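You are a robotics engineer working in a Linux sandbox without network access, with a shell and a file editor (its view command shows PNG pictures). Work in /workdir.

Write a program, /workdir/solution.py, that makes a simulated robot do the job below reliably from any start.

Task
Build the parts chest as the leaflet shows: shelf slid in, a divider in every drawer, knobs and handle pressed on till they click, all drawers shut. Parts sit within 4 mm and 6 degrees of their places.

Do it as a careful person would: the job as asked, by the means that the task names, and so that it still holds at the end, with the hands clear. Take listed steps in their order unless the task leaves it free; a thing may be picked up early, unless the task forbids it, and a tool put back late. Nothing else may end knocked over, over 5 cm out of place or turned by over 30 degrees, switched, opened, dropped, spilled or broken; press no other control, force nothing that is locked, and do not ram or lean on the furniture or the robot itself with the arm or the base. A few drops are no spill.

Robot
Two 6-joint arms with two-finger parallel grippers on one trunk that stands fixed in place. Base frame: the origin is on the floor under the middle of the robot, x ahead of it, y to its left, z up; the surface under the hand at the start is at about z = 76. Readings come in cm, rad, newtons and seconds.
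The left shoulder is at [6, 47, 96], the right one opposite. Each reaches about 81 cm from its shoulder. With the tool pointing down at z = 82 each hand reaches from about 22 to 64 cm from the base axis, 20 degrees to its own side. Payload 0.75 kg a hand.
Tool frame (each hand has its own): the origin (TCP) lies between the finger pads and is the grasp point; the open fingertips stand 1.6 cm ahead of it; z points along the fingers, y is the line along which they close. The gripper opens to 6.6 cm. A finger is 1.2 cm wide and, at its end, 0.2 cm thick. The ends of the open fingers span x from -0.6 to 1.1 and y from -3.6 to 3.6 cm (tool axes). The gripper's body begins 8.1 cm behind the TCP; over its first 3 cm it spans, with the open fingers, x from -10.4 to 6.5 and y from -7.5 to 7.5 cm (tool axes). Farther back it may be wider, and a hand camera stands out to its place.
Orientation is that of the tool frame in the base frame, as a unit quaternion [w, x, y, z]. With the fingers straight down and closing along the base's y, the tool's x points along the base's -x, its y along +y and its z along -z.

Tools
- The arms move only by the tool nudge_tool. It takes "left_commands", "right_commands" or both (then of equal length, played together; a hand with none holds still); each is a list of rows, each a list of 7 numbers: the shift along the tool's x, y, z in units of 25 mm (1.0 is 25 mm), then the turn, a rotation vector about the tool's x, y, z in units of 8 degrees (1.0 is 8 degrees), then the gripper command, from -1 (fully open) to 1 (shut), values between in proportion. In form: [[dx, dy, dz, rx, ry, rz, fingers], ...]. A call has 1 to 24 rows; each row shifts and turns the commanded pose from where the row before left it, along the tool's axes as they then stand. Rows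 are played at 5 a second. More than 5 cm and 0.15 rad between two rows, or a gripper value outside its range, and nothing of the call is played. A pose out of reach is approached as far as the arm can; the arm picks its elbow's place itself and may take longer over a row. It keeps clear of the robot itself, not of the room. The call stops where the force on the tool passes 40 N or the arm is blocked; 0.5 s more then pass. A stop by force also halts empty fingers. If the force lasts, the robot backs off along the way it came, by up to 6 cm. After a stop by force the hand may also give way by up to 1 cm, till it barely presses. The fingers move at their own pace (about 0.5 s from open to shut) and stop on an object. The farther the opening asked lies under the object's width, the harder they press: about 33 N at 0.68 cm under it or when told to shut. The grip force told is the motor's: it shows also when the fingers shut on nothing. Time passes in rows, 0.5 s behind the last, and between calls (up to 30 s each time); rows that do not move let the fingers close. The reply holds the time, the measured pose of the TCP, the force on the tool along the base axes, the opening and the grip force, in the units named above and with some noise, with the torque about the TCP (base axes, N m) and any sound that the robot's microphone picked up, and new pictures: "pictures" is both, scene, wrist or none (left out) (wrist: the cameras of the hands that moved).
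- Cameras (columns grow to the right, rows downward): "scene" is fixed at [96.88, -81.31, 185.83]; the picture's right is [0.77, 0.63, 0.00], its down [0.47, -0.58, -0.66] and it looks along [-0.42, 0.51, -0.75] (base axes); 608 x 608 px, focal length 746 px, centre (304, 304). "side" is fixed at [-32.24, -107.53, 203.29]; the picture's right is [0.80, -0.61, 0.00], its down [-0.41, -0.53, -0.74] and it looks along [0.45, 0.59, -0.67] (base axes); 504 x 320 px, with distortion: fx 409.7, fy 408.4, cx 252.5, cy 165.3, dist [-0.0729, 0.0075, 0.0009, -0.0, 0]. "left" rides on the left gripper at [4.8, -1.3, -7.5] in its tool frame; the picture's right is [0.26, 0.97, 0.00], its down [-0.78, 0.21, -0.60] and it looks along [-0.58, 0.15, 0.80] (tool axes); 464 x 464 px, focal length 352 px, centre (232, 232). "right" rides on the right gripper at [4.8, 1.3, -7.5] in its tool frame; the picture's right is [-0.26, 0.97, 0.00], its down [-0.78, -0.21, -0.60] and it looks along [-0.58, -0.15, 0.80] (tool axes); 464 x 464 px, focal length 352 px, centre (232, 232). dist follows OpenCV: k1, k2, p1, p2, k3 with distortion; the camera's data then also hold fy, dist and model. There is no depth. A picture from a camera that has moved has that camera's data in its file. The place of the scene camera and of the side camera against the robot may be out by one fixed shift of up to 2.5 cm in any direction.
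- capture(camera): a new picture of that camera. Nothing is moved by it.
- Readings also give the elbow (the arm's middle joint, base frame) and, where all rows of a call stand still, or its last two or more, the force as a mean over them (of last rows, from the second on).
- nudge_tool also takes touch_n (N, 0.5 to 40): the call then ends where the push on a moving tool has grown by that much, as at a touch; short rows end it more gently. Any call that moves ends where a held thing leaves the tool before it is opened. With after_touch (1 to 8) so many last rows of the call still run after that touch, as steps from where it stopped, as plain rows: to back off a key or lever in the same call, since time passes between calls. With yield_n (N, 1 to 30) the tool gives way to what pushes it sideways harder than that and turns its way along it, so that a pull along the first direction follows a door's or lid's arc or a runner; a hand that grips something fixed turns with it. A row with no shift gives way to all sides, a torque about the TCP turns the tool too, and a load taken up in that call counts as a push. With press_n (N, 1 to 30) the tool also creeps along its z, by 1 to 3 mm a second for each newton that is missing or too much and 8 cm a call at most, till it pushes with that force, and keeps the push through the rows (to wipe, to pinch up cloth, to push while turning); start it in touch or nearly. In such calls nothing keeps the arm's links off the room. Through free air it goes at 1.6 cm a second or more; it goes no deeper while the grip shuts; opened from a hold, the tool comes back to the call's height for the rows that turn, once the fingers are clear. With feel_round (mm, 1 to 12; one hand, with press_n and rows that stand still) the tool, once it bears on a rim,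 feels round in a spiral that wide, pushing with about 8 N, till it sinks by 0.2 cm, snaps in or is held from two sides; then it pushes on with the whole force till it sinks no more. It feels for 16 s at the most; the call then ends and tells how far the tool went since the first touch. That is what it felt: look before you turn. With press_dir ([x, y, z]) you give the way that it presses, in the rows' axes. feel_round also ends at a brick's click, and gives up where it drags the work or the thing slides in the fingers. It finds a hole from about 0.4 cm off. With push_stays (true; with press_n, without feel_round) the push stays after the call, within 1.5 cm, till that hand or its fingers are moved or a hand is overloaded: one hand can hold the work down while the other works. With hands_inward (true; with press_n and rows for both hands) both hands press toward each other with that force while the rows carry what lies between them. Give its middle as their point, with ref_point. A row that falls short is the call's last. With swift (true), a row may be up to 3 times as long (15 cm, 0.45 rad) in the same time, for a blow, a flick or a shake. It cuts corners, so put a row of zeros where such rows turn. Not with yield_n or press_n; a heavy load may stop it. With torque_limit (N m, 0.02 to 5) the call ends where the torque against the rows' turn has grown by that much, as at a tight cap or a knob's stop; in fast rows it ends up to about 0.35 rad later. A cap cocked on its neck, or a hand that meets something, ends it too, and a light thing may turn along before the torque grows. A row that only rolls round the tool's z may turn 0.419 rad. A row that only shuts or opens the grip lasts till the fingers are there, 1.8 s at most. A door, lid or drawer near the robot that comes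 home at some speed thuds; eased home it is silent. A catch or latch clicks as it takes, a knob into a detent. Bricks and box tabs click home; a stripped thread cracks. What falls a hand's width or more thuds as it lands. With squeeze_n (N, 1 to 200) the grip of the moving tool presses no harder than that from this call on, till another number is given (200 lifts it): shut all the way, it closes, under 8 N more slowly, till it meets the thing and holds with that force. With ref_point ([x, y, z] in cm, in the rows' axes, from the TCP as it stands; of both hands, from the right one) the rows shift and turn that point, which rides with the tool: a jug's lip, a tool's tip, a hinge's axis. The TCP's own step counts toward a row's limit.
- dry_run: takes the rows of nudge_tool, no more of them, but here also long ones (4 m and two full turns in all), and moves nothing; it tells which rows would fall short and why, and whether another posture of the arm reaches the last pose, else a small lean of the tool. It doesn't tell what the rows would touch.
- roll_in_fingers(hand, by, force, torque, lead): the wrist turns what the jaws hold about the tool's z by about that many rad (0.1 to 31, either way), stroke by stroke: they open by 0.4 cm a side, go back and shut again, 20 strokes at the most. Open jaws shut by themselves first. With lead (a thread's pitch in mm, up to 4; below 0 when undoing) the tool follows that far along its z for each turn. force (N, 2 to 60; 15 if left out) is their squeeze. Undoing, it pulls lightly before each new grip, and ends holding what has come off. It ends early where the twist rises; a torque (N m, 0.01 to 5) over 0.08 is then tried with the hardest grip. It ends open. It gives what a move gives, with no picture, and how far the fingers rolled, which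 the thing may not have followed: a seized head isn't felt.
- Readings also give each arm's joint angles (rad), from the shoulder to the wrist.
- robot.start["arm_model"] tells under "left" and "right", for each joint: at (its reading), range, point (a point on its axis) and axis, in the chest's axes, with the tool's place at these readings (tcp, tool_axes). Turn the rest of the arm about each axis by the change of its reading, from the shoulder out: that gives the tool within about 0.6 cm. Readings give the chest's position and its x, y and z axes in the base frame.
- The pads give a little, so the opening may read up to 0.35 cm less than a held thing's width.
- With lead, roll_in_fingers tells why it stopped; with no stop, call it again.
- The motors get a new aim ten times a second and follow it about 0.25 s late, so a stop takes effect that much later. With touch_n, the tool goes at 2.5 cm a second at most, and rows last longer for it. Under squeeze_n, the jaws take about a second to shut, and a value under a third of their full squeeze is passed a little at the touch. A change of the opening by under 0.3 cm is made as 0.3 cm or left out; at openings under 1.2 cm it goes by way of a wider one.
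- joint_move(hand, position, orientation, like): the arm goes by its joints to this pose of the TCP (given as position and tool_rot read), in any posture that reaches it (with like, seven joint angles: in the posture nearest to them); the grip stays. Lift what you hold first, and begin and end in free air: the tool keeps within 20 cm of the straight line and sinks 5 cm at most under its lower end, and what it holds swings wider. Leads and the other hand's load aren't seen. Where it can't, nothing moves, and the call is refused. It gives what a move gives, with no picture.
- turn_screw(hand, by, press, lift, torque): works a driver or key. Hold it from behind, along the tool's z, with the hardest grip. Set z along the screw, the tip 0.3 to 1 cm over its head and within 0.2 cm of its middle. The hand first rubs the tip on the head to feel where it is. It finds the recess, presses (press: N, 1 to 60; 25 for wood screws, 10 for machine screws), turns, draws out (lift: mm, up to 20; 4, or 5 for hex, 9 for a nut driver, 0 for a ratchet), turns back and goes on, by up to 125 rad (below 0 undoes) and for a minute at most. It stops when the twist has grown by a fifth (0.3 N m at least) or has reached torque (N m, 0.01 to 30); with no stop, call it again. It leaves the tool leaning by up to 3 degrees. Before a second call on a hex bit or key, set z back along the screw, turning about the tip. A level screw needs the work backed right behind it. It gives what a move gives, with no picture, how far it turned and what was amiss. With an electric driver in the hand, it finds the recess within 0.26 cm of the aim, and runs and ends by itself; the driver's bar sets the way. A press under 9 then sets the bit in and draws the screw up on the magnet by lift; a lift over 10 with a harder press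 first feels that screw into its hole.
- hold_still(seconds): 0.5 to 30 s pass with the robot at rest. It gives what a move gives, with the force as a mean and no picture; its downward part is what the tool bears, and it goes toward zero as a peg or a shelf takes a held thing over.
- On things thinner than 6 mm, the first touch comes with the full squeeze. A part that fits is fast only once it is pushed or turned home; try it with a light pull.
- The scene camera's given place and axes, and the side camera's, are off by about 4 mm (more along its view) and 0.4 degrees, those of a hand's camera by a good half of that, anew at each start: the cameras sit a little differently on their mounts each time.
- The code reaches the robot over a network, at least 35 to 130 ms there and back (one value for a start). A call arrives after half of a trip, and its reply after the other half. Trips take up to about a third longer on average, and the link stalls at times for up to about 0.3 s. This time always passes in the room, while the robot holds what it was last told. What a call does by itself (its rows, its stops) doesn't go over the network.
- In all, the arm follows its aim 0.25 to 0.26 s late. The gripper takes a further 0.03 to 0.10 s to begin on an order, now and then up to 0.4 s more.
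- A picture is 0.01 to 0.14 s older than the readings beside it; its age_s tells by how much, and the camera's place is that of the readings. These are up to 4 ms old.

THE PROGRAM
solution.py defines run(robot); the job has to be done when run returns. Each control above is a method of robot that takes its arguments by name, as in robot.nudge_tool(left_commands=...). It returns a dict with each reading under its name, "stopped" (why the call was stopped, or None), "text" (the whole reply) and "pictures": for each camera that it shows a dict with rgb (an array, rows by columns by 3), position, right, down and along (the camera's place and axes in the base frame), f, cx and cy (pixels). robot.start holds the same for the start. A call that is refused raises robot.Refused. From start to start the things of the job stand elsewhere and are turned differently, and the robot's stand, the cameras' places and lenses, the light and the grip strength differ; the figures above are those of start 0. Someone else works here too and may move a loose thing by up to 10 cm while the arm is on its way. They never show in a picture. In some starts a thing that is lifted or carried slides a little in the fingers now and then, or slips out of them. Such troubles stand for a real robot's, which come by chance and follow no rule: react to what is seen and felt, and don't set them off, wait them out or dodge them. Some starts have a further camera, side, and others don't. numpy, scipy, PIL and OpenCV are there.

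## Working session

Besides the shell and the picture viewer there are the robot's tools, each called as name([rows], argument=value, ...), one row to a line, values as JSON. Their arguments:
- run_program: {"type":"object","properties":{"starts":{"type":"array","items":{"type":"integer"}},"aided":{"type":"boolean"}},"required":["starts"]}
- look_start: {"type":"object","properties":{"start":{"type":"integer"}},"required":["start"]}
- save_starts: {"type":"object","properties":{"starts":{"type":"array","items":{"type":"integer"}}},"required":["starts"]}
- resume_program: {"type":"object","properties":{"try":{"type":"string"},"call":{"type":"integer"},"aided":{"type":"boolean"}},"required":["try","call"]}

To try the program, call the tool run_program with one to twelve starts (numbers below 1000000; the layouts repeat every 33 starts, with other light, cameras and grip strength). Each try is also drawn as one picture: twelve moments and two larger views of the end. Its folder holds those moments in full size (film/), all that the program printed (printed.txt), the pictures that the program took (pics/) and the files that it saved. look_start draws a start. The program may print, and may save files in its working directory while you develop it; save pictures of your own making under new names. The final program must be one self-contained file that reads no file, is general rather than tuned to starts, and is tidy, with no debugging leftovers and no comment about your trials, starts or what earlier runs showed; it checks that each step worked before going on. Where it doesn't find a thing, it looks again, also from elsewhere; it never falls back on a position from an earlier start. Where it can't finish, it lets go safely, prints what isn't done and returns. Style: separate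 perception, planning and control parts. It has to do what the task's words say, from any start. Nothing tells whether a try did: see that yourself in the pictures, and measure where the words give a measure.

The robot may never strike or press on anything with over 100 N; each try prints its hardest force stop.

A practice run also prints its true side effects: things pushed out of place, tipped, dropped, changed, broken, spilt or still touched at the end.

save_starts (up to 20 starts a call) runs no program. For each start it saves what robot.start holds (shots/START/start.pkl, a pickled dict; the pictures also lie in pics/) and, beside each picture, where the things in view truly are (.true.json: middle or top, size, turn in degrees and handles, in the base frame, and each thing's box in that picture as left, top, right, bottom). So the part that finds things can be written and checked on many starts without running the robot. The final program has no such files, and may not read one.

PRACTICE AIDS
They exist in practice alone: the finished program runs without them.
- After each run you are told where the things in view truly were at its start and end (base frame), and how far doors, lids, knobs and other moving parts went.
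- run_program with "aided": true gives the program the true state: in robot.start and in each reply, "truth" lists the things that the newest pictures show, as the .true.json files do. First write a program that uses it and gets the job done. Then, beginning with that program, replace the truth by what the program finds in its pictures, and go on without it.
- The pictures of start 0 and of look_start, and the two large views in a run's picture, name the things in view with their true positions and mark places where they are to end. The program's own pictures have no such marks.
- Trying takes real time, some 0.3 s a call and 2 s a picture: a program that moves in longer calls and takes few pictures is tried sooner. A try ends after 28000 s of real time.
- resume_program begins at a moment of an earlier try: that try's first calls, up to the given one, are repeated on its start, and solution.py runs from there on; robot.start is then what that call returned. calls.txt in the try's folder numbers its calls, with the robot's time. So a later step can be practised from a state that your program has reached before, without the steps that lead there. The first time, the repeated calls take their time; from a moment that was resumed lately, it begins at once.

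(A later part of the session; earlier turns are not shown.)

```bash
cd /workdir/dev; cat src/00* src/10* src/20* src/25*
```

```text
"""Builds the parts chest: shelf, six dividers, six knobs, six drawers and the handle, in this order."""

import copy
import functools
import itertools
import math

import cv2
import numpy as np

cv2.setNumThreads(1)


class Failure(Exception):
    """A step did not work."""
# ---------------------------------------------------------------------------
# Geometry: poses are 4 x 4 matrices, lengths are in cm, angles in rad
# ---------------------------------------------------------------------------

X, Y, Z = np.eye(3)
DEG = math.pi / 180
TABLE_Z = 76.0


def rotation(vector):
    return cv2.Rodrigues(np.asarray(vector, float))[0]


def rotation_vector(matrix):
    axis = 0.5 * np.array([matrix[2, 1] - matrix[1, 2], matrix[0, 2] - matrix[2, 0],
                           matrix[1, 0] - matrix[0, 1]])
    sine, cosine = np.linalg.norm(axis), 0.5 * (np.trace(matrix) - 1)
    if cosine < -0.99:
        return cv2.Rodrigues(np.ascontiguousarray(matrix))[0].ravel()
    return axis * (math.atan2(sine, cosine) / sine if sine > 1e-9 else 1.0)


def quaternion_matrix(q):
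    w, x, y, z = np.asarray(q, float) / np.linalg.norm(q)
    return np.array([[1 - 2 * (y * y + z * z), 2 * (x * y - w * z), 2 * (x * z + w * y)],
                     [2 * (x * y + w * z), 1 - 2 * (x * x + z * z), 2 * (y * z - w * x)],
                     [2 * (x * z - w * y), 2 * (y * z + w * x), 1 - 2 * (x * x + y * y)]])


def rot_x(angle):
    c, s = math.cos(angle), math.sin(angle)
    return np.array([[1.0, 0, 0], [0, c, -s], [0, s, c]])


def rot_y(angle):
    c, s = math.cos(angle), math.sin(angle)
    return np.array([[c, 0, s], [0, 1.0, 0], [-s, 0, c]])


def rot_z(angle):
    c, s = math.cos(angle), math.sin(angle)
    return np.array([[c, -s, 0], [s, c, 0], [0, 0, 1.0]])


def pose(position=(0, 0, 0), axes=None):
    result = np.eye(4)
    result[:3, 3] = position
    if axes is not None:
        result[:3, :3] = axes
    return result


def flat_pose(x, y, yaw, z=TABLE_Z):
    return pose((x, y, z), rot_z(yaw))


def inverse(frame):
    return pose(-frame[:3, :3].T @ frame[:3, 3], frame[:3, :3].T)


def apply(frame, points):
    return np.asarray(points, float) @ frame[:3, :3].T + frame[:3, 3]


def apply_each(frames, points):
    """The points as each of many frames places them."""
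    return (frames[:, :3, :3] @ points.T + frames[:, :3, 3:]).transpose(0, 2, 1)


def shifted(frames, offset):
    result = np.array(frames)
    result[..., :3, 3] += offset
    return result


def turned(frame, angle=math.pi):
    return frame @ pose(axes=rot_z(angle))


def distance(first, second):
    return float(np.linalg.norm(first[:3, 3] - second[:3, 3]))


def nudged(frame, twist):
    """The frame shifted and turned about its own origin, both along the outer axes."""
    return pose(frame[:3, 3] + twist[:3], rotation(twist[3:]) @ frame[:3, :3])


def difference(start, end):
    """The twist for which nudged(start, twist) is end."""
    return np.r_[end[:3, 3] - start[:3, 3], rotation_vector(end[:3, :3] @ start[:3, :3].T)]


def blend(start, end, share):
    return nudged(start, share * difference(start, end))


def yaw_of(frame):
    return math.atan2(frame[1, 0], frame[0, 0])


def wrap(angle):
    return (angle + math.pi) % (2 * math.pi) - math.pi


def ramp(values, start, end):
    return np.clip((values - start) / (end - start), 0, 1)


def unit(vector):
    return np.asarray(vector, float) / np.linalg.norm(vector)


def cross(a, b):
    return np.stack([a[..., 1] * b[..., 2] - a[..., 2] * b[..., 1],
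                     a[..., 2] * b[..., 0] - a[..., 0] * b[..., 2],
                     a[..., 0] * b[..., 1] - a[..., 1] * b[..., 0]], -1)


def tool_axes(yaw=0.0, pitch=0.0, lean=0.0):
    """Fingers down, the camera looking toward yaw; pitch swings them that way, lean to its left."""
    return rot_z(yaw) @ rot_x(lean) @ rot_y(-pitch) @ np.diag([-1.0, 1.0, -1.0])
# ---------------------------------------------------------------------------
# Kinematics
# ---------------------------------------------------------------------------

SIDES = ("left", "right")
UPPER_ARM = np.array([5.955, 0.0, 30.0])
FOREARM = 30.0
HAND_LENGTH = 19.98
JOINT_LOW = np.array([-3.0, -1.75, 0.36, -2.98, -1.78, -2.98])
JOINT_HIGH = np.array([3.0, 1.19, 3.0, 2.98, 2.14, 2.98])

# Sections of a finger from its tip back: z, least and most x, inner and outer y beyond half the opening
FINGER = np.array([(1.6, -0.1, 0.88, 0.0, 0.12), (-3.3, -1.85, 1.9, 0.5, 2.3), (-4.0, -2.15, 2.6, 0.55, 2.6),
                   (-4.7, -2.5, 2.9, 0.6, 2.8), (-5.7, -2.9, 2.8, 0.6, 2.8), (-7.7, -2.2, 2.2, 0.6, 2.8)])
FINGERTIP = np.array([0.4, 0.0, 1.58])
# Centres of the balls that cover the gripper's rail, cameras, motor and wrist
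BALL_RADIUS = 1.5
BALLS = np.array([(x, y, -9.1) for x in (-2.4, 0.8) for y in np.linspace(-6.3, 6.3, 6)]
                 + [(x, side * y, z) for side in (1, -1) for x, y, z in (
                     (5.3, 1.5, -8.7), (3.2, 1.5, -9.5), (-5.5, 1.8, -10.9), (-8.0, 1.8, -10.9), (-10.6, 1.8, -10.9),
                     (-10.6, 1.8, -13.0), (-2.7, 1.8, -15.5), (0.7, 1.8, -12.5), (0.7, 1.8, -15.5),
                     (-2.3, 2.3, -20.0), (2.3, 2.3, -20.0))])


@functools.lru_cache
def finger_points(opening):
    """Points along the fingers' outer edges."""
    depths = np.array([1.6, 0.7, -0.4, -1.7, -3.3, -4.7, -6.2])
    low, high, _, outer = (np.interp(-depths, -FINGER[:, 0], column) for column in FINGER.T[1:])
    return np.vstack([np.c_[x, side * (opening / 2 + outer), depths] for x in (low, high) for side in (1, -1)])


def finger_corners(section, opening, side):
    z, low, high, inner, outer = section
    return np.array([(x, side * (opening / 2 + y), z) for x in (low, high) for y in (inner, outer)])


class Arm:
    """One arm's chain, with the joint offsets and the camera mount that calibration finds."""

    def __init__(self, side, start):
        self.side = side
        self.sign = 1.0 if side == "left" else -1.0
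        shoulder = np.array(start["arm_model"][side]["point"][1], float)
        self.shoulder = np.round(shoulder + start["chest position"], 1)
        self.joint_signs = np.array([-self.sign, 1, 1, -self.sign, 1, -self.sign])
        along = unit([-0.577, 0.1527 * self.sign, 0.8024])
        right = unit(np.cross(along, Z) * self.sign) * self.sign
        self.nominal_mount = pose((4.77, -1.26 * self.sign, -7.505),
                                  np.c_[right, np.cross(along, right), along])
        self.set_calibration(np.zeros(12))
        self.bench_colour = np.ones(3)

    def set_calibration(self, values):
        self.calibration = np.array(values, float)
        self.offsets = self.calibration[:6]
        self.mount = nudged(self.nominal_mount, self.calibration[6:])

    def chain(self, q):
        """The tool's pose, the joints' axes and a point on each axis."""
        base = rot_z(q[0])
        elbow = self.shoulder + base @ rot_y(q[1]) @ UPPER_ARM
        forearm = base @ rot_y(q[1] + q[2])
        wrist = elbow + forearm[:, 2] * FOREARM
        rolled = forearm @ rot_z(q[3])
        hand = rolled @ rot_y(q[4])
        axes = np.array([Z, base[:, 1], base[:, 1], forearm[:, 2], rolled[:, 1], hand[:, 2]])
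        points = np.array([self.shoulder, self.shoulder, elbow, wrist, wrist, wrist])
        return pose(wrist + hand[:, 2] * HAND_LENGTH, hand @ rot_z(q[5])), axes, points

    def forward(self, q):
        return self.chain(q)[0]

    def jacobian(self, q, point=None):
        tool, axes, points = self.chain(q)
        point = tool[:3, 3] if point is None else point
        return np.vstack([cross(axes, point - points).T, axes.T])

    def solve(self, tools):
        """Joint angles, with the wrist bent downward, for any array of poses; NaN where out of reach."""
        wrist = tools[..., :3, 3] - HAND_LENGTH * tools[..., :3, 2] - self.shoulder
        radius, height = np.hypot(wrist[..., 0], wrist[..., 1]), wrist[..., 2]
        upper, crank = math.hypot(UPPER_ARM[0], UPPER_ARM[2]), math.atan2(UPPER_ARM[0], UPPER_ARM[2])
        cosine = (radius ** 2 + height ** 2 - upper ** 2 - FOREARM ** 2) / (2 * upper * FOREARM)
        bend = np.arccos(np.where(np.abs(cosine) <= 1, cosine, np.nan))
        swing = np.arctan2(wrist[..., 1], wrist[..., 0])
        slope = np.arctan2(radius, height) - np.arctan2(FOREARM * np.sin(bend), upper + FOREARM * cosine) + bend
        outward = np.cos(swing)[..., None] * tools[..., 0, :3] + np.sin(swing)[..., None] * tools[..., 1, :3]
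        across = np.cos(swing)[..., None] * tools[..., 1, :3] - np.sin(swing)[..., None] * tools[..., 0, :3]
        along = np.sin(slope)[..., None] * outward + np.cos(slope)[..., None] * tools[..., 2, :3]
        below = np.cos(slope) * outward[..., 2] - np.sin(slope) * tools[..., 2, 2]
        return np.stack([swing, slope - bend - crank, bend + crank, np.arctan2(across[..., 2], below),
                         np.arccos(np.clip(along[..., 2], -1, 1)), np.arctan2(along[..., 1], -along[..., 0])], -1)

    def room(self, q):
        """How far the joint that is nearest to a limit is from it."""
        motors = q - self.offsets
        return np.nan_to_num(np.minimum(motors - JOINT_LOW, JOINT_HIGH - motors).min(-1), nan=-1)

    def strain(self, tools):
        """How awkward poses are: 0 when easy, some units near the limits and infinite beyond them."""
        q = self.solve(tools)
        room = self.room(q)
        awkward = (3 * ramp(room, 0.45, 0.08) + 3 * ramp(q[..., 4], 0.6, 0.2) ** 2
                   + 2 * ramp(np.abs(q[..., 3]), 1.0, 2.0))
        return np.where((room > 0.08) & (q[..., 4] > 0.2) & (np.abs(q[..., 3]) < 2.0), awkward, np.inf)

    def within_reach(self, tool, radius=59.2):
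        """The pose, drawn level toward the shoulder if it is too far from it."""
        wrist = tool[:3, 3] - HAND_LENGTH * tool[:3, 2] - self.shoulder
        excess = math.hypot(wrist[0], wrist[1]) - math.sqrt(max(radius ** 2 - wrist[2] ** 2, 0))
        return shifted(tool, -max(excess, 0) * unit(wrist * (1, 1, 0)))

    def motor_angles(self, reply):
        """The joint readings, sharpened with the finer readings of the tool and the elbow."""
        q = np.array(reply[self.side + "_joint angles"], float)[[0, 1, 3, 4, 5, 6]] * self.joint_signs
        tool, axes, points = self.chain(q)
        told = pose(reply[self.side + "_position"], quaternion_matrix(reply[self.side + "_tool_rot"]))
        elbow = np.zeros((3, 6))
        elbow[:, :2] = cross(axes[:2], points[2] - points[:2]).T
        rows = np.vstack([self.jacobian(q), elbow, np.eye(6)])
        misses = np.r_[difference(tool, told), reply[self.side + "_elbow"] - points[2], np.zeros(6)]
        weights = 1 / np.repeat([0.01, 0.001, 0.02, 0.0006, 0.0006], 3)
        return q + np.linalg.lstsq(rows * weights[:, None], misses * weights, rcond=None)[0]
# ---------------------------------------------------------------------------
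# The parts' shapes. A part's x runs from its front to its back, its z upward.
# ---------------------------------------------------------------------------


class Shape:
    """Solid boxes, and the edges that show in pictures, cut into short pieces.

    An edge is (start, end, radius); one with a radius is the axis of a rod whose outline shows.
    A lump is a cloud of points on a round body whose outline shows.
    """

    def __init__(self, name, boxes, edges, piece=1.0, opaque=True, lumps=()):
        self.name, self.opaque, self.lumps = name, opaque, list(lumps)
        bounds = np.sort(np.array(boxes, float).reshape(-1, 3, 2), axis=2)
        self.centres, self.halves = bounds.mean(2), np.diff(bounds, axis=2)[..., 0] / 2
        self.low, self.high = bounds[..., 0].min(0, initial=0), bounds[..., 1].max(0, initial=0)
        self.middle = (self.low + self.high) / 2
        pieces = []
        for start, end, radius in edges:
            start, end = np.array(start, float), np.array(end, float)
            count = max(1, round(np.linalg.norm(end - start) / piece))
            pieces += [np.r_[start + (end - start) * (index + 0.5) / count, (end - start) / count, side]
                       for index in range(count) for side in {radius, -radius}]
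        pieces = np.reshape(pieces, (-1, 7))
        self.points, self.spans, self.radii = pieces[:, :3], pieces[:, 3:6], pieces[:, 6]

    def underside(self):
        """Points on the bottom and round the top of the box that holds the shape."""
        xs, ys = (np.linspace(low, high, int((high - low) / 1.6) + 2) for low, high in zip(self.low, self.high[:2]))
        return np.array([(x, y, self.low[2]) for x in xs for y in ys]
                        + [(x, y, self.high[2]) for x in xs[[0, -1]] for y in ys[[0, -1]]])

    def joined(self, other, offset, marked=True):
        """This shape with another set square into it, whose edges count only if it is marked."""
        whole = copy.copy(self)
        if other.opaque:
            whole.centres = np.vstack([self.centres, other.centres + offset])
            whole.halves = np.vstack([self.halves, other.halves])
        if marked:
            whole.points = np.vstack([self.points, other.points + offset])
            whole.spans, whole.radii = np.vstack([self.spans, other.spans]), np.r_[self.radii, other.radii]
            whole.lumps = self.lumps + [lump + offset for lump in other.lumps]
        return whole


def strokes(*points, radius=0.0):
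    return [(start, end, radius) for start, end in zip(points, points[1:])]


def loop(*points):
    return strokes(*points, points[0])


def level_loop(x0, x1, half_width, z):
    return loop((x0, -half_width, z), (x1, -half_width, z), (x1, half_width, z), (x0, half_width, z))


def circle(centre, radius, u, v, count=10):
    reach = radius * (1 + 3.3 / count ** 2)
    return loop(*[centre + reach * (math.cos(angle) * u + math.sin(angle) * v)
                  for angle in np.arange(count) * 2 * math.pi / count])


def lathed(*profile):
    return np.array([(x, radius * math.cos(angle), radius * math.sin(angle))
                     for x, radius in profile for angle in np.arange(0, 360, 15) * DEG])


def both_sides(edges):
    flip = np.array([1, -1, 1])
    return edges + [(start * flip, end * flip, radius) for start, end, radius in edges]


def block_edges(half_depth, half_width, height):
    return (level_loop(-half_depth, half_depth, half_width, height)
            + level_loop(-half_depth, half_depth, half_width, 0)
            + both_sides([((x, half_width, 0), (x, half_width, height), 0.0)
                          for x in (-half_depth, half_depth)]))


def paired(x0, x1, y0, y1, z0, z1):
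    return [(x0, x1, y0, y1, z0, z1), (x0, x1, -y0, -y1, z0, z1)]


def block(name, half_depth, half_width, height):
    return Shape(name, [(-half_depth, half_depth, -half_width, half_width, 0, height)],
                 block_edges(half_depth, half_width, height))


CASE_FRONT, CASE_FLOOR, CASE_LEDGE, CASE_TOP, SOCKET_TOP = -4.45, 1.35, 5.48, 9.85, 10.7
BAY_PITCH, SOCKET_Y = 5.58, 4.0
SHELF_PLATE, RIB_Y, RIB_TOP = 0.12, 2.79, 1.5
SILL_EDGES = ([edge for z in (1.23, CASE_FLOOR) for edge in strokes((-4.45, -8.35, z), (-4.45, 8.35, z))]
              + both_sides([((-4.33, y, CASE_FLOOR), (-4.33, y, 2.73), 0.0) for y in (2.73, 2.85)]))
CASE = Shape(
    "case",
    [(-4.45, 4.45, -8.5, 8.5, 0, CASE_FLOOR), (-4.45, 4.45, -8.5, 8.5, 9.72, CASE_TOP),
     (4.3, 4.45, -8.5, 8.5, 0, CASE_TOP), *paired(-4.45, 4.45, 8.35, 8.5, 0, CASE_TOP),
     *paired(-0.55, 0.55, 3.45, 4.55, CASE_TOP, SOCKET_TOP)],
    block_edges(4.45, 8.5, CASE_TOP) + SILL_EDGES + strokes((-4.45, -8.35, 9.72), (-4.45, 8.35, 9.72))
    + both_sides(circle((0, SOCKET_Y, SOCKET_TOP), 0.7, X, Y, 8) + circle((0, SOCKET_Y, SOCKET_TOP), 0.35, X, Y, 6)
                 + strokes((0, SOCKET_Y, 10.0), (0, SOCKET_Y, 10.65), radius=0.7)),
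    piece=1.4)

SHELF = Shape(
    "shelf",
    [(-4.2, 4.2, -8.2, 8.2, 0, SHELF_PLATE), *paired(-4.2, 4.2, 2.72, 2.84, 0, RIB_TOP)],
    both_sides(strokes((-4.2, 0, SHELF_PLATE), (-4.2, 7.95, SHELF_PLATE), (-3.6, 8.2, SHELF_PLATE),
                       (3.6, 8.2, SHELF_PLATE), (4.2, 7.95, SHELF_PLATE), (4.2, 0, SHELF_PLATE))
               + strokes((-4.2, 2.72, SHELF_PLATE), (-4.2, 2.72, RIB_TOP), (4.2, 2.72, RIB_TOP),
                         (4.2, 2.72, SHELF_PLATE))
               + strokes((-4.2, 0, 0), (-4.2, 7.95, 0)) + strokes((4.2, 0, 0), (4.2, 7.95, 0))
               + strokes((-4.2, 2.84, SHELF_PLATE), (-4.2, 2.84, RIB_TOP), (4.2, 2.84, RIB_TOP),
                         (4.2, 2.84, SHELF_PLATE))),
    piece=1.3)

DRAWER_END, DRAWER_SIDE, DRAWER_TOP, DRAWER_WALL = 4.16, 2.52, 3.6, 0.12
GROOVE = np.array([0.3, 0.0, DRAWER_WALL])
HOLE = np.array([-DRAWER_END, 0.0, 1.8])
DRAWER = Shape(
    "drawer",
    [(-4.16, 4.16, -2.52, 2.52, 0, 0.12), (-4.16, -4.04, -2.6, 2.6, 0, 3.6), (4.04, 4.16, -2.52, 2.52, 0, 3.6),
     *paired(-4.16, 4.16, 2.4, 2.52, 0, 3.6)],
    block_edges(DRAWER_END, DRAWER_SIDE, DRAWER_TOP) + level_loop(-4.04, 4.04, 2.4, DRAWER_TOP)
    + circle(HOLE, 0.38, Y, Z, 8))

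DIVIDER_TOP = 3.2
DIVIDER = Shape(
    "divider",
    [(-0.08, 0.08, -2.35, 2.35, 0, DIVIDER_TOP)],
    [edge for x in (-0.08, 0.08) for edge in loop((x, -2.35, 0), (x, 2.35, 0), (x, 2.35, 3.2), (x, -2.35, 3.2))],
    piece=0.8)

KNOB_RADIUS, KNOB_LENGTH, PIN_LENGTH = 0.8, 1.6, 0.8
KNOB = Shape(
    "knob", [(-KNOB_LENGTH, 0, -0.8, 0.8, -0.8, 0.8), (0, PIN_LENGTH, -0.3, 0.3, -0.3, 0.3)], [], opaque=False,
    lumps=[lathed((-1.6, 0.66), (-1.53, 0.76), (-1.4, 0.81), (-1.0, 0.82), (-0.55, 0.81), (0, 0.68)),
           lathed((0, 0.31), (0.3, 0.31), (0.6, 0.31), (0.8, 0.18))])

WIRE_RADIUS, COLLAR_RADIUS, BAR_Z, HANDLE_PIN = 0.46, 0.61, 2.55, 0.7
HANDLE = Shape(
    "handle",
    [(-0.46, 0.46, -4.3, 4.3, 2.1, 3.0), *paired(-0.5, 0.5, 3.5, 4.5, 0, 2.6),
     *paired(-0.28, 0.28, 3.72, 4.28, -HANDLE_PIN, 0)],
    both_sides(strokes((0, 0, BAR_Z), (0, 2.8, BAR_Z), (0, 3.4, 2.39), (0, 3.84, 1.95), (0, 4, 1.35), (0, 4, 0.4),
                       radius=WIRE_RADIUS)
               + strokes((0, 4, 0.3), (0, 4, 0), radius=COLLAR_RADIUS)
               + strokes((0, 4, -0.05), (0, 4, -0.5), radius=0.28)),
    piece=0.7, opaque=False)
HANDLE_LYING, HANDLE_STANDING = pose((BAR_Z, 0, 0.62), rot_y(-93.5 * DEG)), pose(Z * HANDLE_PIN)

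CASE_MARKS = Shape(
    "floor and ribs", [],
    SILL_EDGES + both_sides(strokes((-4.3, RIB_Y, 2.73), (3.0, RIB_Y, 2.73))
                            + strokes((-4.3, 8.35, CASE_FLOOR), (3.0, 8.35, CASE_FLOOR))), opaque=False)
DRAWER_MARKS = Shape(
    "hole and groove", [],
    circle(HOLE, 0.38, Y, Z, 10)
    + both_sides([((x, y, 0.6), (x, y, 3.2), 0.0) for x, y in ((0.44, 2.05), (0.72, 2.05), (0.72, 2.4))]),
    opaque=False)

RACK = block("rack", 3.2, 10.1, 1.6)
SLOTS = [pose((0, y, 0.8), rot_z(math.pi / 2)) for y in 3.2 * np.arange(-2.5, 3)]
LONG_STRIP = block("long strip", 2.0, 11.75, 1.2)
SHORT_STRIP = block("short strip", 2.0, 5.5, 1.2)
REST = Shape("rest", [*paired(-4.0, 4.0, 4.3, 5.8, 0, 1.6), (-1.2, 1.2, -4.3, 4.3, 0, 0.8)],
             both_sides(loop((-4, 4.3, 1.6), (4, 4.3, 1.6), (4, 5.8, 1.6), (-4, 5.8, 1.6))))
LEAFLET_LEAN = 22 * DEG
LEAFLET = Shape("leaflet", [(0, 8, -21, 21, -1, 30.6)],
                loop((0, -21, 0.4), (0, 21, 0.4), (0, 21, 30.6), (0, -21, 30.6)), piece=2.5, opaque=False)


@functools.lru_cache
def hand_shape(opening):
    """A hand as it hides things from the other hand's camera."""
    depths = np.array([1.6, 0.6, -0.6, -2.0, -3.6, -7.7])
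    low, high, inner, outer = (np.interp(-depths, -FINGER[:, 0], column) for column in FINGER.T[1:])
    fingers = [box for k in range(1, len(depths)) for box in paired(
        low[k] - 0.1, high[k] + 0.1, opening / 2 + inner[k - 1], opening / 2 + outer[k] + 0.1, depths[k], depths[k - 1])]
    return Shape("hand", fingers + [(-3.9, 2.3, -7.7, 7.7, -10.4, -7.6), (2, 6.7, -3, 3, -10, -7.2),
                                    (-12, -3, -3.2, 3.2, -14.3, -9.5), (-4.1, 3, -3.2, 3.2, -23, -10)], [])
```

```bash
cd /workdir/dev; cat src/30* src/40*
```

```text
# ---------------------------------------------------------------------------
# Perception: pictures and self-calibration
# ---------------------------------------------------------------------------


STUFFS = ("bench", "steel", "wood", "red", "green")


class View:
    """One picture of a hand's camera; its place and colours follow that arm's calibration."""

    def __init__(self, picture, arm, motors, opening):
        self.rgb = picture["rgb"]
        self.focal = picture["f"]
        self.centre = np.array([picture["cx"], picture["cy"]]) - 0.5
        self.arm, self.motors, self.opening = arm, motors, opening
        self.update()

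    def update(self):
        self.tool = self.arm.forward(self.motors + self.arm.offsets)
        self.camera = self.tool @ self.arm.mount

    def tones(self):
        """Lightness, warmth and greenness on a log scale, in which a change counts alike in light and shade."""
        balanced = cv2.transform(self.rgb.astype(np.float32), np.c_[np.diag(1 / self.arm.bench_colour), [16] * 3])
        logs = cv2.log(cv2.GaussianBlur(balanced, (0, 0), 0.7))
        return cv2.transform(logs, np.array([[1 / 3, 1 / 3, 1 / 3], [1.5, 0, -1.5], [-1, 2, -1]]))

    def stuffs(self):
        """For each stuff, how much each pixel looks like it, from 0 to 255."""
        light, warm, green = cv2.split(cv2.blur(self.tones, (3, 3)))
        leafy = ramp(green, 0.09, 0.17) * ramp(warm, 0.1, -0.05)
        layers = (ramp(np.abs(warm), 0.17, 0.1) * ramp(np.abs(green), 0.07, 0.04) * ramp(light, 3.7, 4.1),
                  ramp(warm, -0.1, -0.3) * (1 - leafy), ramp(warm, 0.2, 0.4) * ramp(green, -0.12, -0.02),
                  ramp(green, -0.15, -0.35), leafy)
        return {name: (255 * layer).astype(np.uint8) for name, layer in zip(STUFFS, layers)}

    def clear(self):
        """The pixels that the hand's own fingers leave free."""
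        mask = np.ones(self.rgb.shape[:2], np.uint8)
        for side, index in itertools.product((1, -1), range(len(FINGER) - 1)):
            corners = np.vstack([finger_corners(FINGER[index + k], self.opening, side) for k in (0, 1)])
            pixels, depths = self.project(apply(self.tool, corners))
            hull = cv2.convexHull(np.clip(pixels[depths > 0.2], -9000, 9000).astype(np.int32))
            cv2.fillConvexPoly(mask, hull, 0)
        return cv2.erode(mask, np.ones((9, 9), np.uint8), borderValue=0)

    def sample(self, image, points):
        cells = np.clip(self.project(points)[0] + 0.5, 0, np.array(image.shape[1::-1]) - 1).astype(int)
        return image[cells[..., 1], cells[..., 0]]

    def shows(self, points):
        return (self.project(points)[1] > 1) & (self.sample(self.clear, points) > 0)

    def shows_in_hand(self, points):
        """Which points lie between the fingers with neither finger before them."""
        local, eye = apply(inverse(self.tool), points), self.arm.mount[:3, 3]
        x, y, z = (local + np.linspace(0.01, 0.6, 25)[:, None, None] * (eye - local)).T
        low, high, inner, _ = (np.interp(-z, -FINGER[:, 0], column) for column in FINGER.T[1:])
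        blocked = (z < 1.7) & (x > low - 0.1) & (x < high + 0.1) & (np.abs(y) > self.opening / 2 + inner - 0.02)
        return (np.abs(local[:, 1]) < self.opening / 2 + 0.3) & (np.abs(local[:, 2]) < 5) & ~blocked.any(1)

    def project(self, points):
        """Pixels and depths of points in the base frame."""
        local = (np.asarray(points, float) - self.camera[:3, 3]) @ self.camera[:3, :3]
        depth = local[..., 2]
        return local[..., :2] / np.maximum(depth, 1e-3)[..., None] * self.focal + self.centre, depth

    def rays(self, pixels):
        flat = (np.asarray(pixels, float) - self.centre) / self.focal
        return flat @ self.camera[:3, :2].T + self.camera[:3, 2]

    def on_level(self, pixels, z):
        rays = self.rays(pixels)
        return self.camera[:3, 3] + rays * ((z - self.camera[2, 3]) / np.minimum(rays[..., 2:], -1e-3))

    def level_homography(self, corner, cell, z):
        """From the cells of a level grid (columns along x, rows along y) to pixels."""
        lens = np.array([[self.focal, 0, self.centre[0]], [0, self.focal, self.centre[1]], [0, 0, 1]])
        origin = np.array([corner[0], corner[1], z]) - self.camera[:3, 3]
        return lens @ self.camera[:3, :3].T @ np.c_[X * cell, Y * cell, origin]


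def warp(image, homography, size):
    return cv2.warpPerspective(image, homography, size, flags=cv2.INTER_LINEAR | cv2.WARP_INVERSE_MAP)


def bench_colour(views):
    """The bench's colour in one camera's pictures: the commonest among the bright pixels."""
    pixels = np.vstack([view.rgb[::6, ::6][view.clear[::6, ::6] > 0] for view in views]).astype(float)
    logs = np.log(pixels[(pixels.mean(1) > 90) & (pixels.max(1) < 250)] + 1)
    logs -= logs.mean(1, keepdims=True)
    colour = np.median(logs, axis=0)
    for _ in range(5):
        colour = logs[np.linalg.norm(logs - colour, axis=1) < 0.05].mean(0)
    return np.exp(colour)


def bench_features(view, cell=0.1, size=520):
    """Pixels, places and descriptors of the specks on the bench, found in a view from straight above."""
    middle = view.on_level(view.centre, TABLE_Z)[:2]
    corner = middle - cell * size / 2
    corner[0] = max(corner[0], 35.0)
    homography = view.level_homography(corner, cell, TABLE_Z)
    grey = cv2.cvtColor(view.rgb, cv2.COLOR_RGB2GRAY)
    top = warp(grey, homography, (size, size))
    mask = cv2.erode((top > 0.4 * np.percentile(grey, 80)).astype(np.uint8), np.ones((9, 9), np.uint8))
    keys, descriptors = cv2.SIFT_create(900, contrastThreshold=0.008).detectAndCompute(top, mask)
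    if descriptors is None:
        return np.zeros((0, 2)), np.zeros((0, 2)), np.zeros((0, 128), np.float32)
    cells = np.array([key.pt for key in keys]) - 0.25
    places = corner + cells * cell
    near = np.linalg.norm(places - view.camera[:2, 3], axis=1) < 1.7 * (view.camera[2, 3] - TABLE_Z)
    return cv2.perspectiveTransform(cells[None], homography)[0][near], places[near], descriptors[near]


def match_features(first, second, reach=7.0):
    """Indices of the features that two views share on one plane."""
    (_, places_a, a), (_, places_b, b) = first, second
    if min(len(a), len(b)) < 12:
        return None
    keep_a = np.flatnonzero(np.all((places_a > places_b.min(0) - 3) & (places_a < places_b.max(0) + 3), 1))
    keep_b = np.flatnonzero(np.all((places_b > places_a.min(0) - 3) & (places_b < places_a.max(0) + 3), 1))
    if min(len(keep_a), len(keep_b)) < 30:
        return None
    pairs = np.array([(keep_a[best.queryIdx], keep_b[best.trainIdx])
                      for best, other in cv2.BFMatcher().knnMatch(a[keep_a], b[keep_b], 2)
                      if best.distance < 0.8 * other.distance], int).reshape(-1, 2)
    pairs = pairs[np.linalg.norm(places_a[pairs[:, 0]] - places_b[pairs[:, 1]], axis=1) < reach]
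    if len(pairs) < 10:
        return None
    _, agree = cv2.findHomography(places_a[pairs[:, 0]], places_b[pairs[:, 1]], cv2.RANSAC, 0.2)
    return pairs[agree.ravel() > 0] if agree is not None and agree.sum() >= 10 else None


def bench_point_slopes(view, pixels):
    """Where pixels meet the bench, how that moves with the arm's calibration, and how far off it is."""
    eye = view.camera[:3, 3]
    points = view.on_level(pixels, TABLE_Z)
    rays = points - eye
    twists = np.zeros((6, 12))
    twists[:, :6] = view.arm.jacobian(view.motors + view.arm.offsets, eye)
    twists[:3, 6:9] = twists[3:, 9:] = view.tool[:3, :3]
    moves = twists[:3].T + cross(twists[3:].T[None], rays[:, None])
    slopes = moves[..., :2] - moves[..., 2:] * (rays[:, :2] / rays[:, 2:])[:, None]
    return points[:, :2], slopes.transpose(0, 2, 1), np.sum(rays ** 2, 1) / -rays[:, 2]


def calibrate(arms, views):
    """Finds both arms' joint offsets and camera mounts so that their views of the bench agree.

    Returns the typical disagreement that is left, in cm, and the number of agreeing points.
    """
    features = [bench_features(view) for view in views]
    links = []
    for i, j in itertools.combinations(range(len(views)), 2):
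        pairs = match_features(features[i], features[j])
        if pairs is not None:
            links.append((i, j, features[i][0][pairs[:, 0]], features[j][0][pairs[:, 1]]))
    if not links:
        return math.inf, 0
    spread = np.tile(np.r_[np.array([1.5, 0.6, 0.8, 3, 3, 4]) * DEG, [0.25] * 3, [0.2 * DEG] * 3], 2)
    values = np.concatenate([arms[side].calibration for side in SIDES])
    for step in range(16):
        normal, pull, gaps = np.diag(spread ** -2.0), -values / spread ** 2, []
        for i, j, pixels_i, pixels_j in links:
            rows, miss, distance = np.zeros((len(pixels_i), 2, 24)), 0.0, 0.0
            for view, pixels, sign in ((views[i], pixels_i, 1), (views[j], pixels_j, -1)):
                points, slopes, far = bench_point_slopes(view, pixels)
                first = 12 * SIDES.index(view.arm.side)
                rows[:, :, first:first + 12] += sign * slopes
                miss, distance = miss + sign * points, distance + far
            gap = np.linalg.norm(miss, axis=1)
            noise = max(0.001, 0.04 * 0.6 ** step) * distance
            weights = np.repeat(1 / (noise ** 2 + gap ** 2) / (1 + len(gap) / 25), 2)
            rows = rows.reshape(-1, 24)
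            normal += rows.T @ (rows * weights[:, None])
            pull -= rows.T @ (weights * miss.ravel())
            gaps.append(gap)
        values = values + np.linalg.solve(normal, pull)
        for index, side in enumerate(SIDES):
            arms[side].set_calibration(values[12 * index:12 * index + 12])
        for view in views:
            view.update()
    gaps = np.concatenate(gaps)
    return float(np.median(gaps)), int(np.sum(gaps < 0.15))
# ---------------------------------------------------------------------------
# Perception: fitting a shape's edges to pictures
# ---------------------------------------------------------------------------

PROFILE = np.arange(-40, 41)
RANDOM = np.random.default_rng(0)


class Solids:
    """The boxes of several placed shapes, for rays and distances."""

    def __init__(self, placed):
        placed = list(placed)
        self.centres = np.reshape([point for shape, frame in placed for point in apply(frame, shape.centres)], (-1, 3))
        self.halves = np.reshape([half for shape, _ in placed for half in shape.halves], (-1, 3))
        self.axes = np.reshape([frame[:3, :3] for shape, frame in placed for _ in shape.halves], (-1, 3, 3))

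    def local(self, points, chosen=slice(None)):
        return (points[None] - self.centres[chosen, None]) @ self.axes[chosen]

    def hide(self, eye, points, slack=0.04):
        """Which points lie behind a box as seen from the eye."""
        start = self.local(eye[None])
        ways = self.local(points) - start + 1e-9
        halves = np.maximum(self.halves - slack, 0.02)[:, None]
        first, second = (-halves - start) / ways, (halves - start) / ways
        enter, leave = np.minimum(first, second).max(2), np.maximum(first, second).min(2)
        return np.any((enter < leave) & (enter < 0.995) & (leave > 0), axis=0)


def lump_outlines(lumps, view):
    """Places and spans of the outlines of round bodies; the nearer ones hide the farther."""
    points, spans, hulls = [], [], []
    for lump in sorted(lumps, key=lambda cloud: np.linalg.norm(cloud.mean(0) - view.camera[:3, 3])):
        pixels = view.project(lump)[0].astype(np.float32)
        order = cv2.convexHull(pixels, returnPoints=False).ravel()
        for first, second in zip(order, np.roll(order, 1)):
            middle = tuple(map(float, (pixels[first] + pixels[second]) / 2))
            if all(cv2.pointPolygonTest(hull, middle, True) < -1 for hull in hulls):
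                points.append((lump[first] + lump[second]) / 2)
                spans.append(lump[second] - lump[first])
        hulls.append(pixels[order])
    return np.array(points), np.array(spans)


def seen_pieces(shape, frame, view, solids):
    """Places and spans of the pieces of a shape's edges that a picture can show."""
    eye = view.camera[:3, 3]
    points, spans = apply(frame, shape.points), shape.spans @ frame[:3, :3].T
    across = cross(spans, points - eye)
    points = points + across * (shape.radii / (np.linalg.norm(across, axis=1) + 1e-9))[:, None]
    if shape.lumps:
        outline = lump_outlines([apply(frame, lump) for lump in shape.lumps], view)
        points, spans = np.vstack([points, outline[0]]), np.vstack([spans, outline[1]])
    seen = view.shows(points) | view.shows_in_hand(points)
    seen[seen] = ~solids.hide(eye, points[seen])
    return points[seen], spans[seen]


def edge_profiles(shape, frame, views, others, ways):
    """For each piece of edge: how edge-like the picture is across it, and how the ways of moving shift it.

    Shifts are in steps of the profile, which are a pixel or less apart for small ways.
    """
    solids = Solids(list(others) + [(shape, frame)] * shape.opaque)
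    strengths, slopes, steps = [np.zeros((0, len(PROFILE)))], [np.zeros((0, len(ways)))], [np.zeros(0)]
    for view in views:
        points, spans = seen_pieces(shape, frame, view, solids)
        pixels = view.project(points)[0]
        along = view.project(points + spans / 2)[0] - view.project(points - spans / 2)[0]
        lengths = np.linalg.norm(along, axis=1)
        long = lengths > 1.5
        if not long.any():
            continue
        points, pixels, along = points[long], pixels[long], along[long]
        normals = along[:, ::-1] * (1, -1) / lengths[long, None]
        moves = ways[:, None, :3] + cross(ways[:, None, 3:], (points - frame[:3, 3])[None])
        slope = 100 * np.sum((view.project(points + moves / 100)[0] - pixels) * normals, axis=2).T
        step = np.maximum(0.4, np.linalg.norm(slope, axis=1) * 2.5 / PROFILE[-1])
        samples = (pixels[:, None, None] + (normals * step[:, None])[:, None, None] * PROFILE[:, None]
                   + along[:, None, None] * np.linspace(-0.4, 0.4, 5)[:, None, None]).astype(np.float32)
        samples = samples.reshape(-1, len(PROFILE), 2)
        tones = cv2.remap(view.tones, samples, None, cv2.INTER_LINEAR, borderMode=cv2.BORDER_REPLICATE)
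        change = np.gradient(tones.reshape(len(points), 5, -1, 3).mean(1), axis=1)
        contrast = np.linalg.norm(change, axis=2) / np.minimum(step, 1.0)[:, None]
        clear = cv2.remap(view.clear, samples, None, cv2.INTER_NEAREST).reshape(len(points), 5, -1).min(1)
        clear[~view.shows(points)] = 1
        strengths.append(np.where(clear > 0, contrast / (contrast + 0.06), 0.3))
        slopes.append(slope / step[:, None])
        steps.append(step)
    return np.vstack(strengths).astype(np.float32), np.vstack(slopes), np.concatenate(steps)


def sample_profiles(strengths, shifts):
    """Each profile's strength at a number of shifts."""
    rows = np.broadcast_to(np.arange(len(strengths), dtype=np.float32)[:, None], shifts.shape)
    return cv2.remap(strengths, (shifts + PROFILE[-1]).astype(np.float32), np.ascontiguousarray(rows),
                     cv2.INTER_LINEAR, borderMode=cv2.BORDER_REPLICATE)


def best_move(strengths, slopes, count):
    """The mix of the ways of moving that lays the pieces on the strongest edges, by an annealed search."""
    size = slopes.shape[1]
    curvature = slopes.T @ slopes / len(slopes)
    guesses = np.vstack([np.zeros(size), RANDOM.normal(size=(3 * count, size))])
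    for blur in (4.0, 2.8, 2.0, 1.4, 1.0, 0.7, 0.4, 0.2, 0.1):
        smooth = cv2.GaussianBlur(strengths, (0, 1), max(blur / 2, 0.5))
        scores = sample_profiles(smooth, slopes @ guesses.T).sum(0) - 0.15 * np.sum(guesses ** 2, axis=1)
        best = guesses[np.argsort(-scores)[:count // 16]]
        stride = np.linalg.cholesky(np.linalg.inv(curvature * size / blur ** 2 + np.eye(size) * 16 / blur))
        guesses = np.vstack([best, np.repeat(best, 15, axis=0) + RANDOM.normal(size=(15 * len(best), size)) @ stride.T])
    return best.mean(0)


def fit_edges(shape, frame, views, ways, others=(), rounds=(1.0, 0.25), count=320):
    """Lays a shape onto its edges in the pictures.

    ways are the twists, one standard deviation long, by which it may be off. Returns the pose,
    the share of the visible pieces that found an edge, and the number of those pieces.
    """
    ways = np.array(ways, float)
    for scale in rounds:
        strengths, slopes, _ = edge_profiles(shape, frame, views, others, ways * scale)
        if len(slopes) < 6:
            return frame, 0.0, 0
        frame = nudged(frame, best_move(strengths, slopes, count) @ ways * scale)
    return (frame, *edge_support(shape, frame, views, others))


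def found_edges(strengths):
    """For each profile, how clearly it has an edge in its middle, from 0 to 1."""
    here = strengths[:, PROFILE[-1] - 2:PROFILE[-1] + 3].max(1)
    return np.clip((here - np.median(strengths, axis=1)) / 0.25, 0, 1)


def edge_support(shape, frame, views, others=()):
    strengths = edge_profiles(shape, frame, views, others, np.zeros((1, 6)))[0]
    return (float(found_edges(strengths).mean()), len(strengths)) if len(strengths) else (0.0, 0)


def fit_widely(shape, frame, views, ways, others=()):
    """Like fit_edges, but a poor fit is tried again from farther off."""
    fit = fit_edges(shape, frame, views, ways, others)
    if fit[1] < 0.8 and fit[2] >= 12:
        wide = fit_edges(shape, frame, views, ways, others, (2.2, 0.6, 0.2), 640)
        if wide[1] > fit[1] + 0.1 and wide[2] > 0.6 * fit[2]:
            return wide
    return fit


def fit_together(sightings):
    """The one mix of ways that best explains several sightings (shape, frame, view, others, ways).

    Each sighting tells how the same ways show in it. Also returns the support and the count of each.
    """
    measured, qualities = [], []
    for shape, frame, view, others, ways in sightings:
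        fitted, support, count = fit_widely(shape, frame, [view], np.linalg.qr(ways, mode="r"), others)
        log("  sighting", shape.name, view.arm.side, dd(frame, fitted), round(support, 2), count)
        shot("s", view, [(shape, fitted)])
        qualities.append((support, count))
        if support > 0.5:
            strengths, slopes, steps = edge_profiles(shape, fitted, [view], others, np.eye(6) / 1000)
            rows = slopes * (1000 / 1.5 * steps * found_edges(strengths))[:, None]
            measured.append((rows @ ways.T, rows @ difference(frame, fitted)))
    mix, trust = np.zeros(len(sightings[0][4])), np.ones(len(measured))
    for _ in range(6):
        mix = np.linalg.solve(np.eye(len(mix)) + sum(t * rows.T @ rows for t, (rows, _) in zip(trust, measured)),
                              0 * mix + sum(t * rows.T @ seen for t, (rows, seen) in zip(trust, measured)))
        trust = [1 / (1 + np.sum((rows @ mix - seen) ** 2) / 10) for rows, seen in measured]
    log("  trust", np.round(trust, 2), round(mix @ mix, 1))
    return mix, qualities


def ways_about(ways, start, end):
    """Twists about one frame's origin, told about another's."""
    ways = np.array(ways, float)
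    return np.c_[ways[:, :3] + cross(ways[:, 3:], end[:3, 3] - start[:3, 3]), ways[:, 3:]]


def free_ways(shift, turn):
    return np.diag([shift] * 3 + [turn] * 3)


def level_ways(shift, turn):
    return [np.r_[X * shift, 0, 0, 0], np.r_[Y * shift, 0, 0, 0], np.r_[0, 0, 0, Z * turn]]


def tilting_ways(lift, tilt):
    return [np.r_[Z * lift, 0, 0, 0], np.r_[0, 0, 0, X * tilt], np.r_[0, 0, 0, Y * tilt]]


def held_ways(tool, frame, slide, swivel, wobble=1.0 * DEG):
    """A thing between the pads may slide along them and swivel on them, but hardly move otherwise."""
    x, y, z = tool[:3, :3].T
    lever = frame[:3, 3] - apply(tool, Z * 0.8)
    return ([np.r_[shift, 0, 0, 0] for shift in (x * slide, y * 0.04, z * slide)]
            + [np.r_[cross(turn, lever), turn] for turn in (x * wobble, y * swivel, z * wobble)])
```

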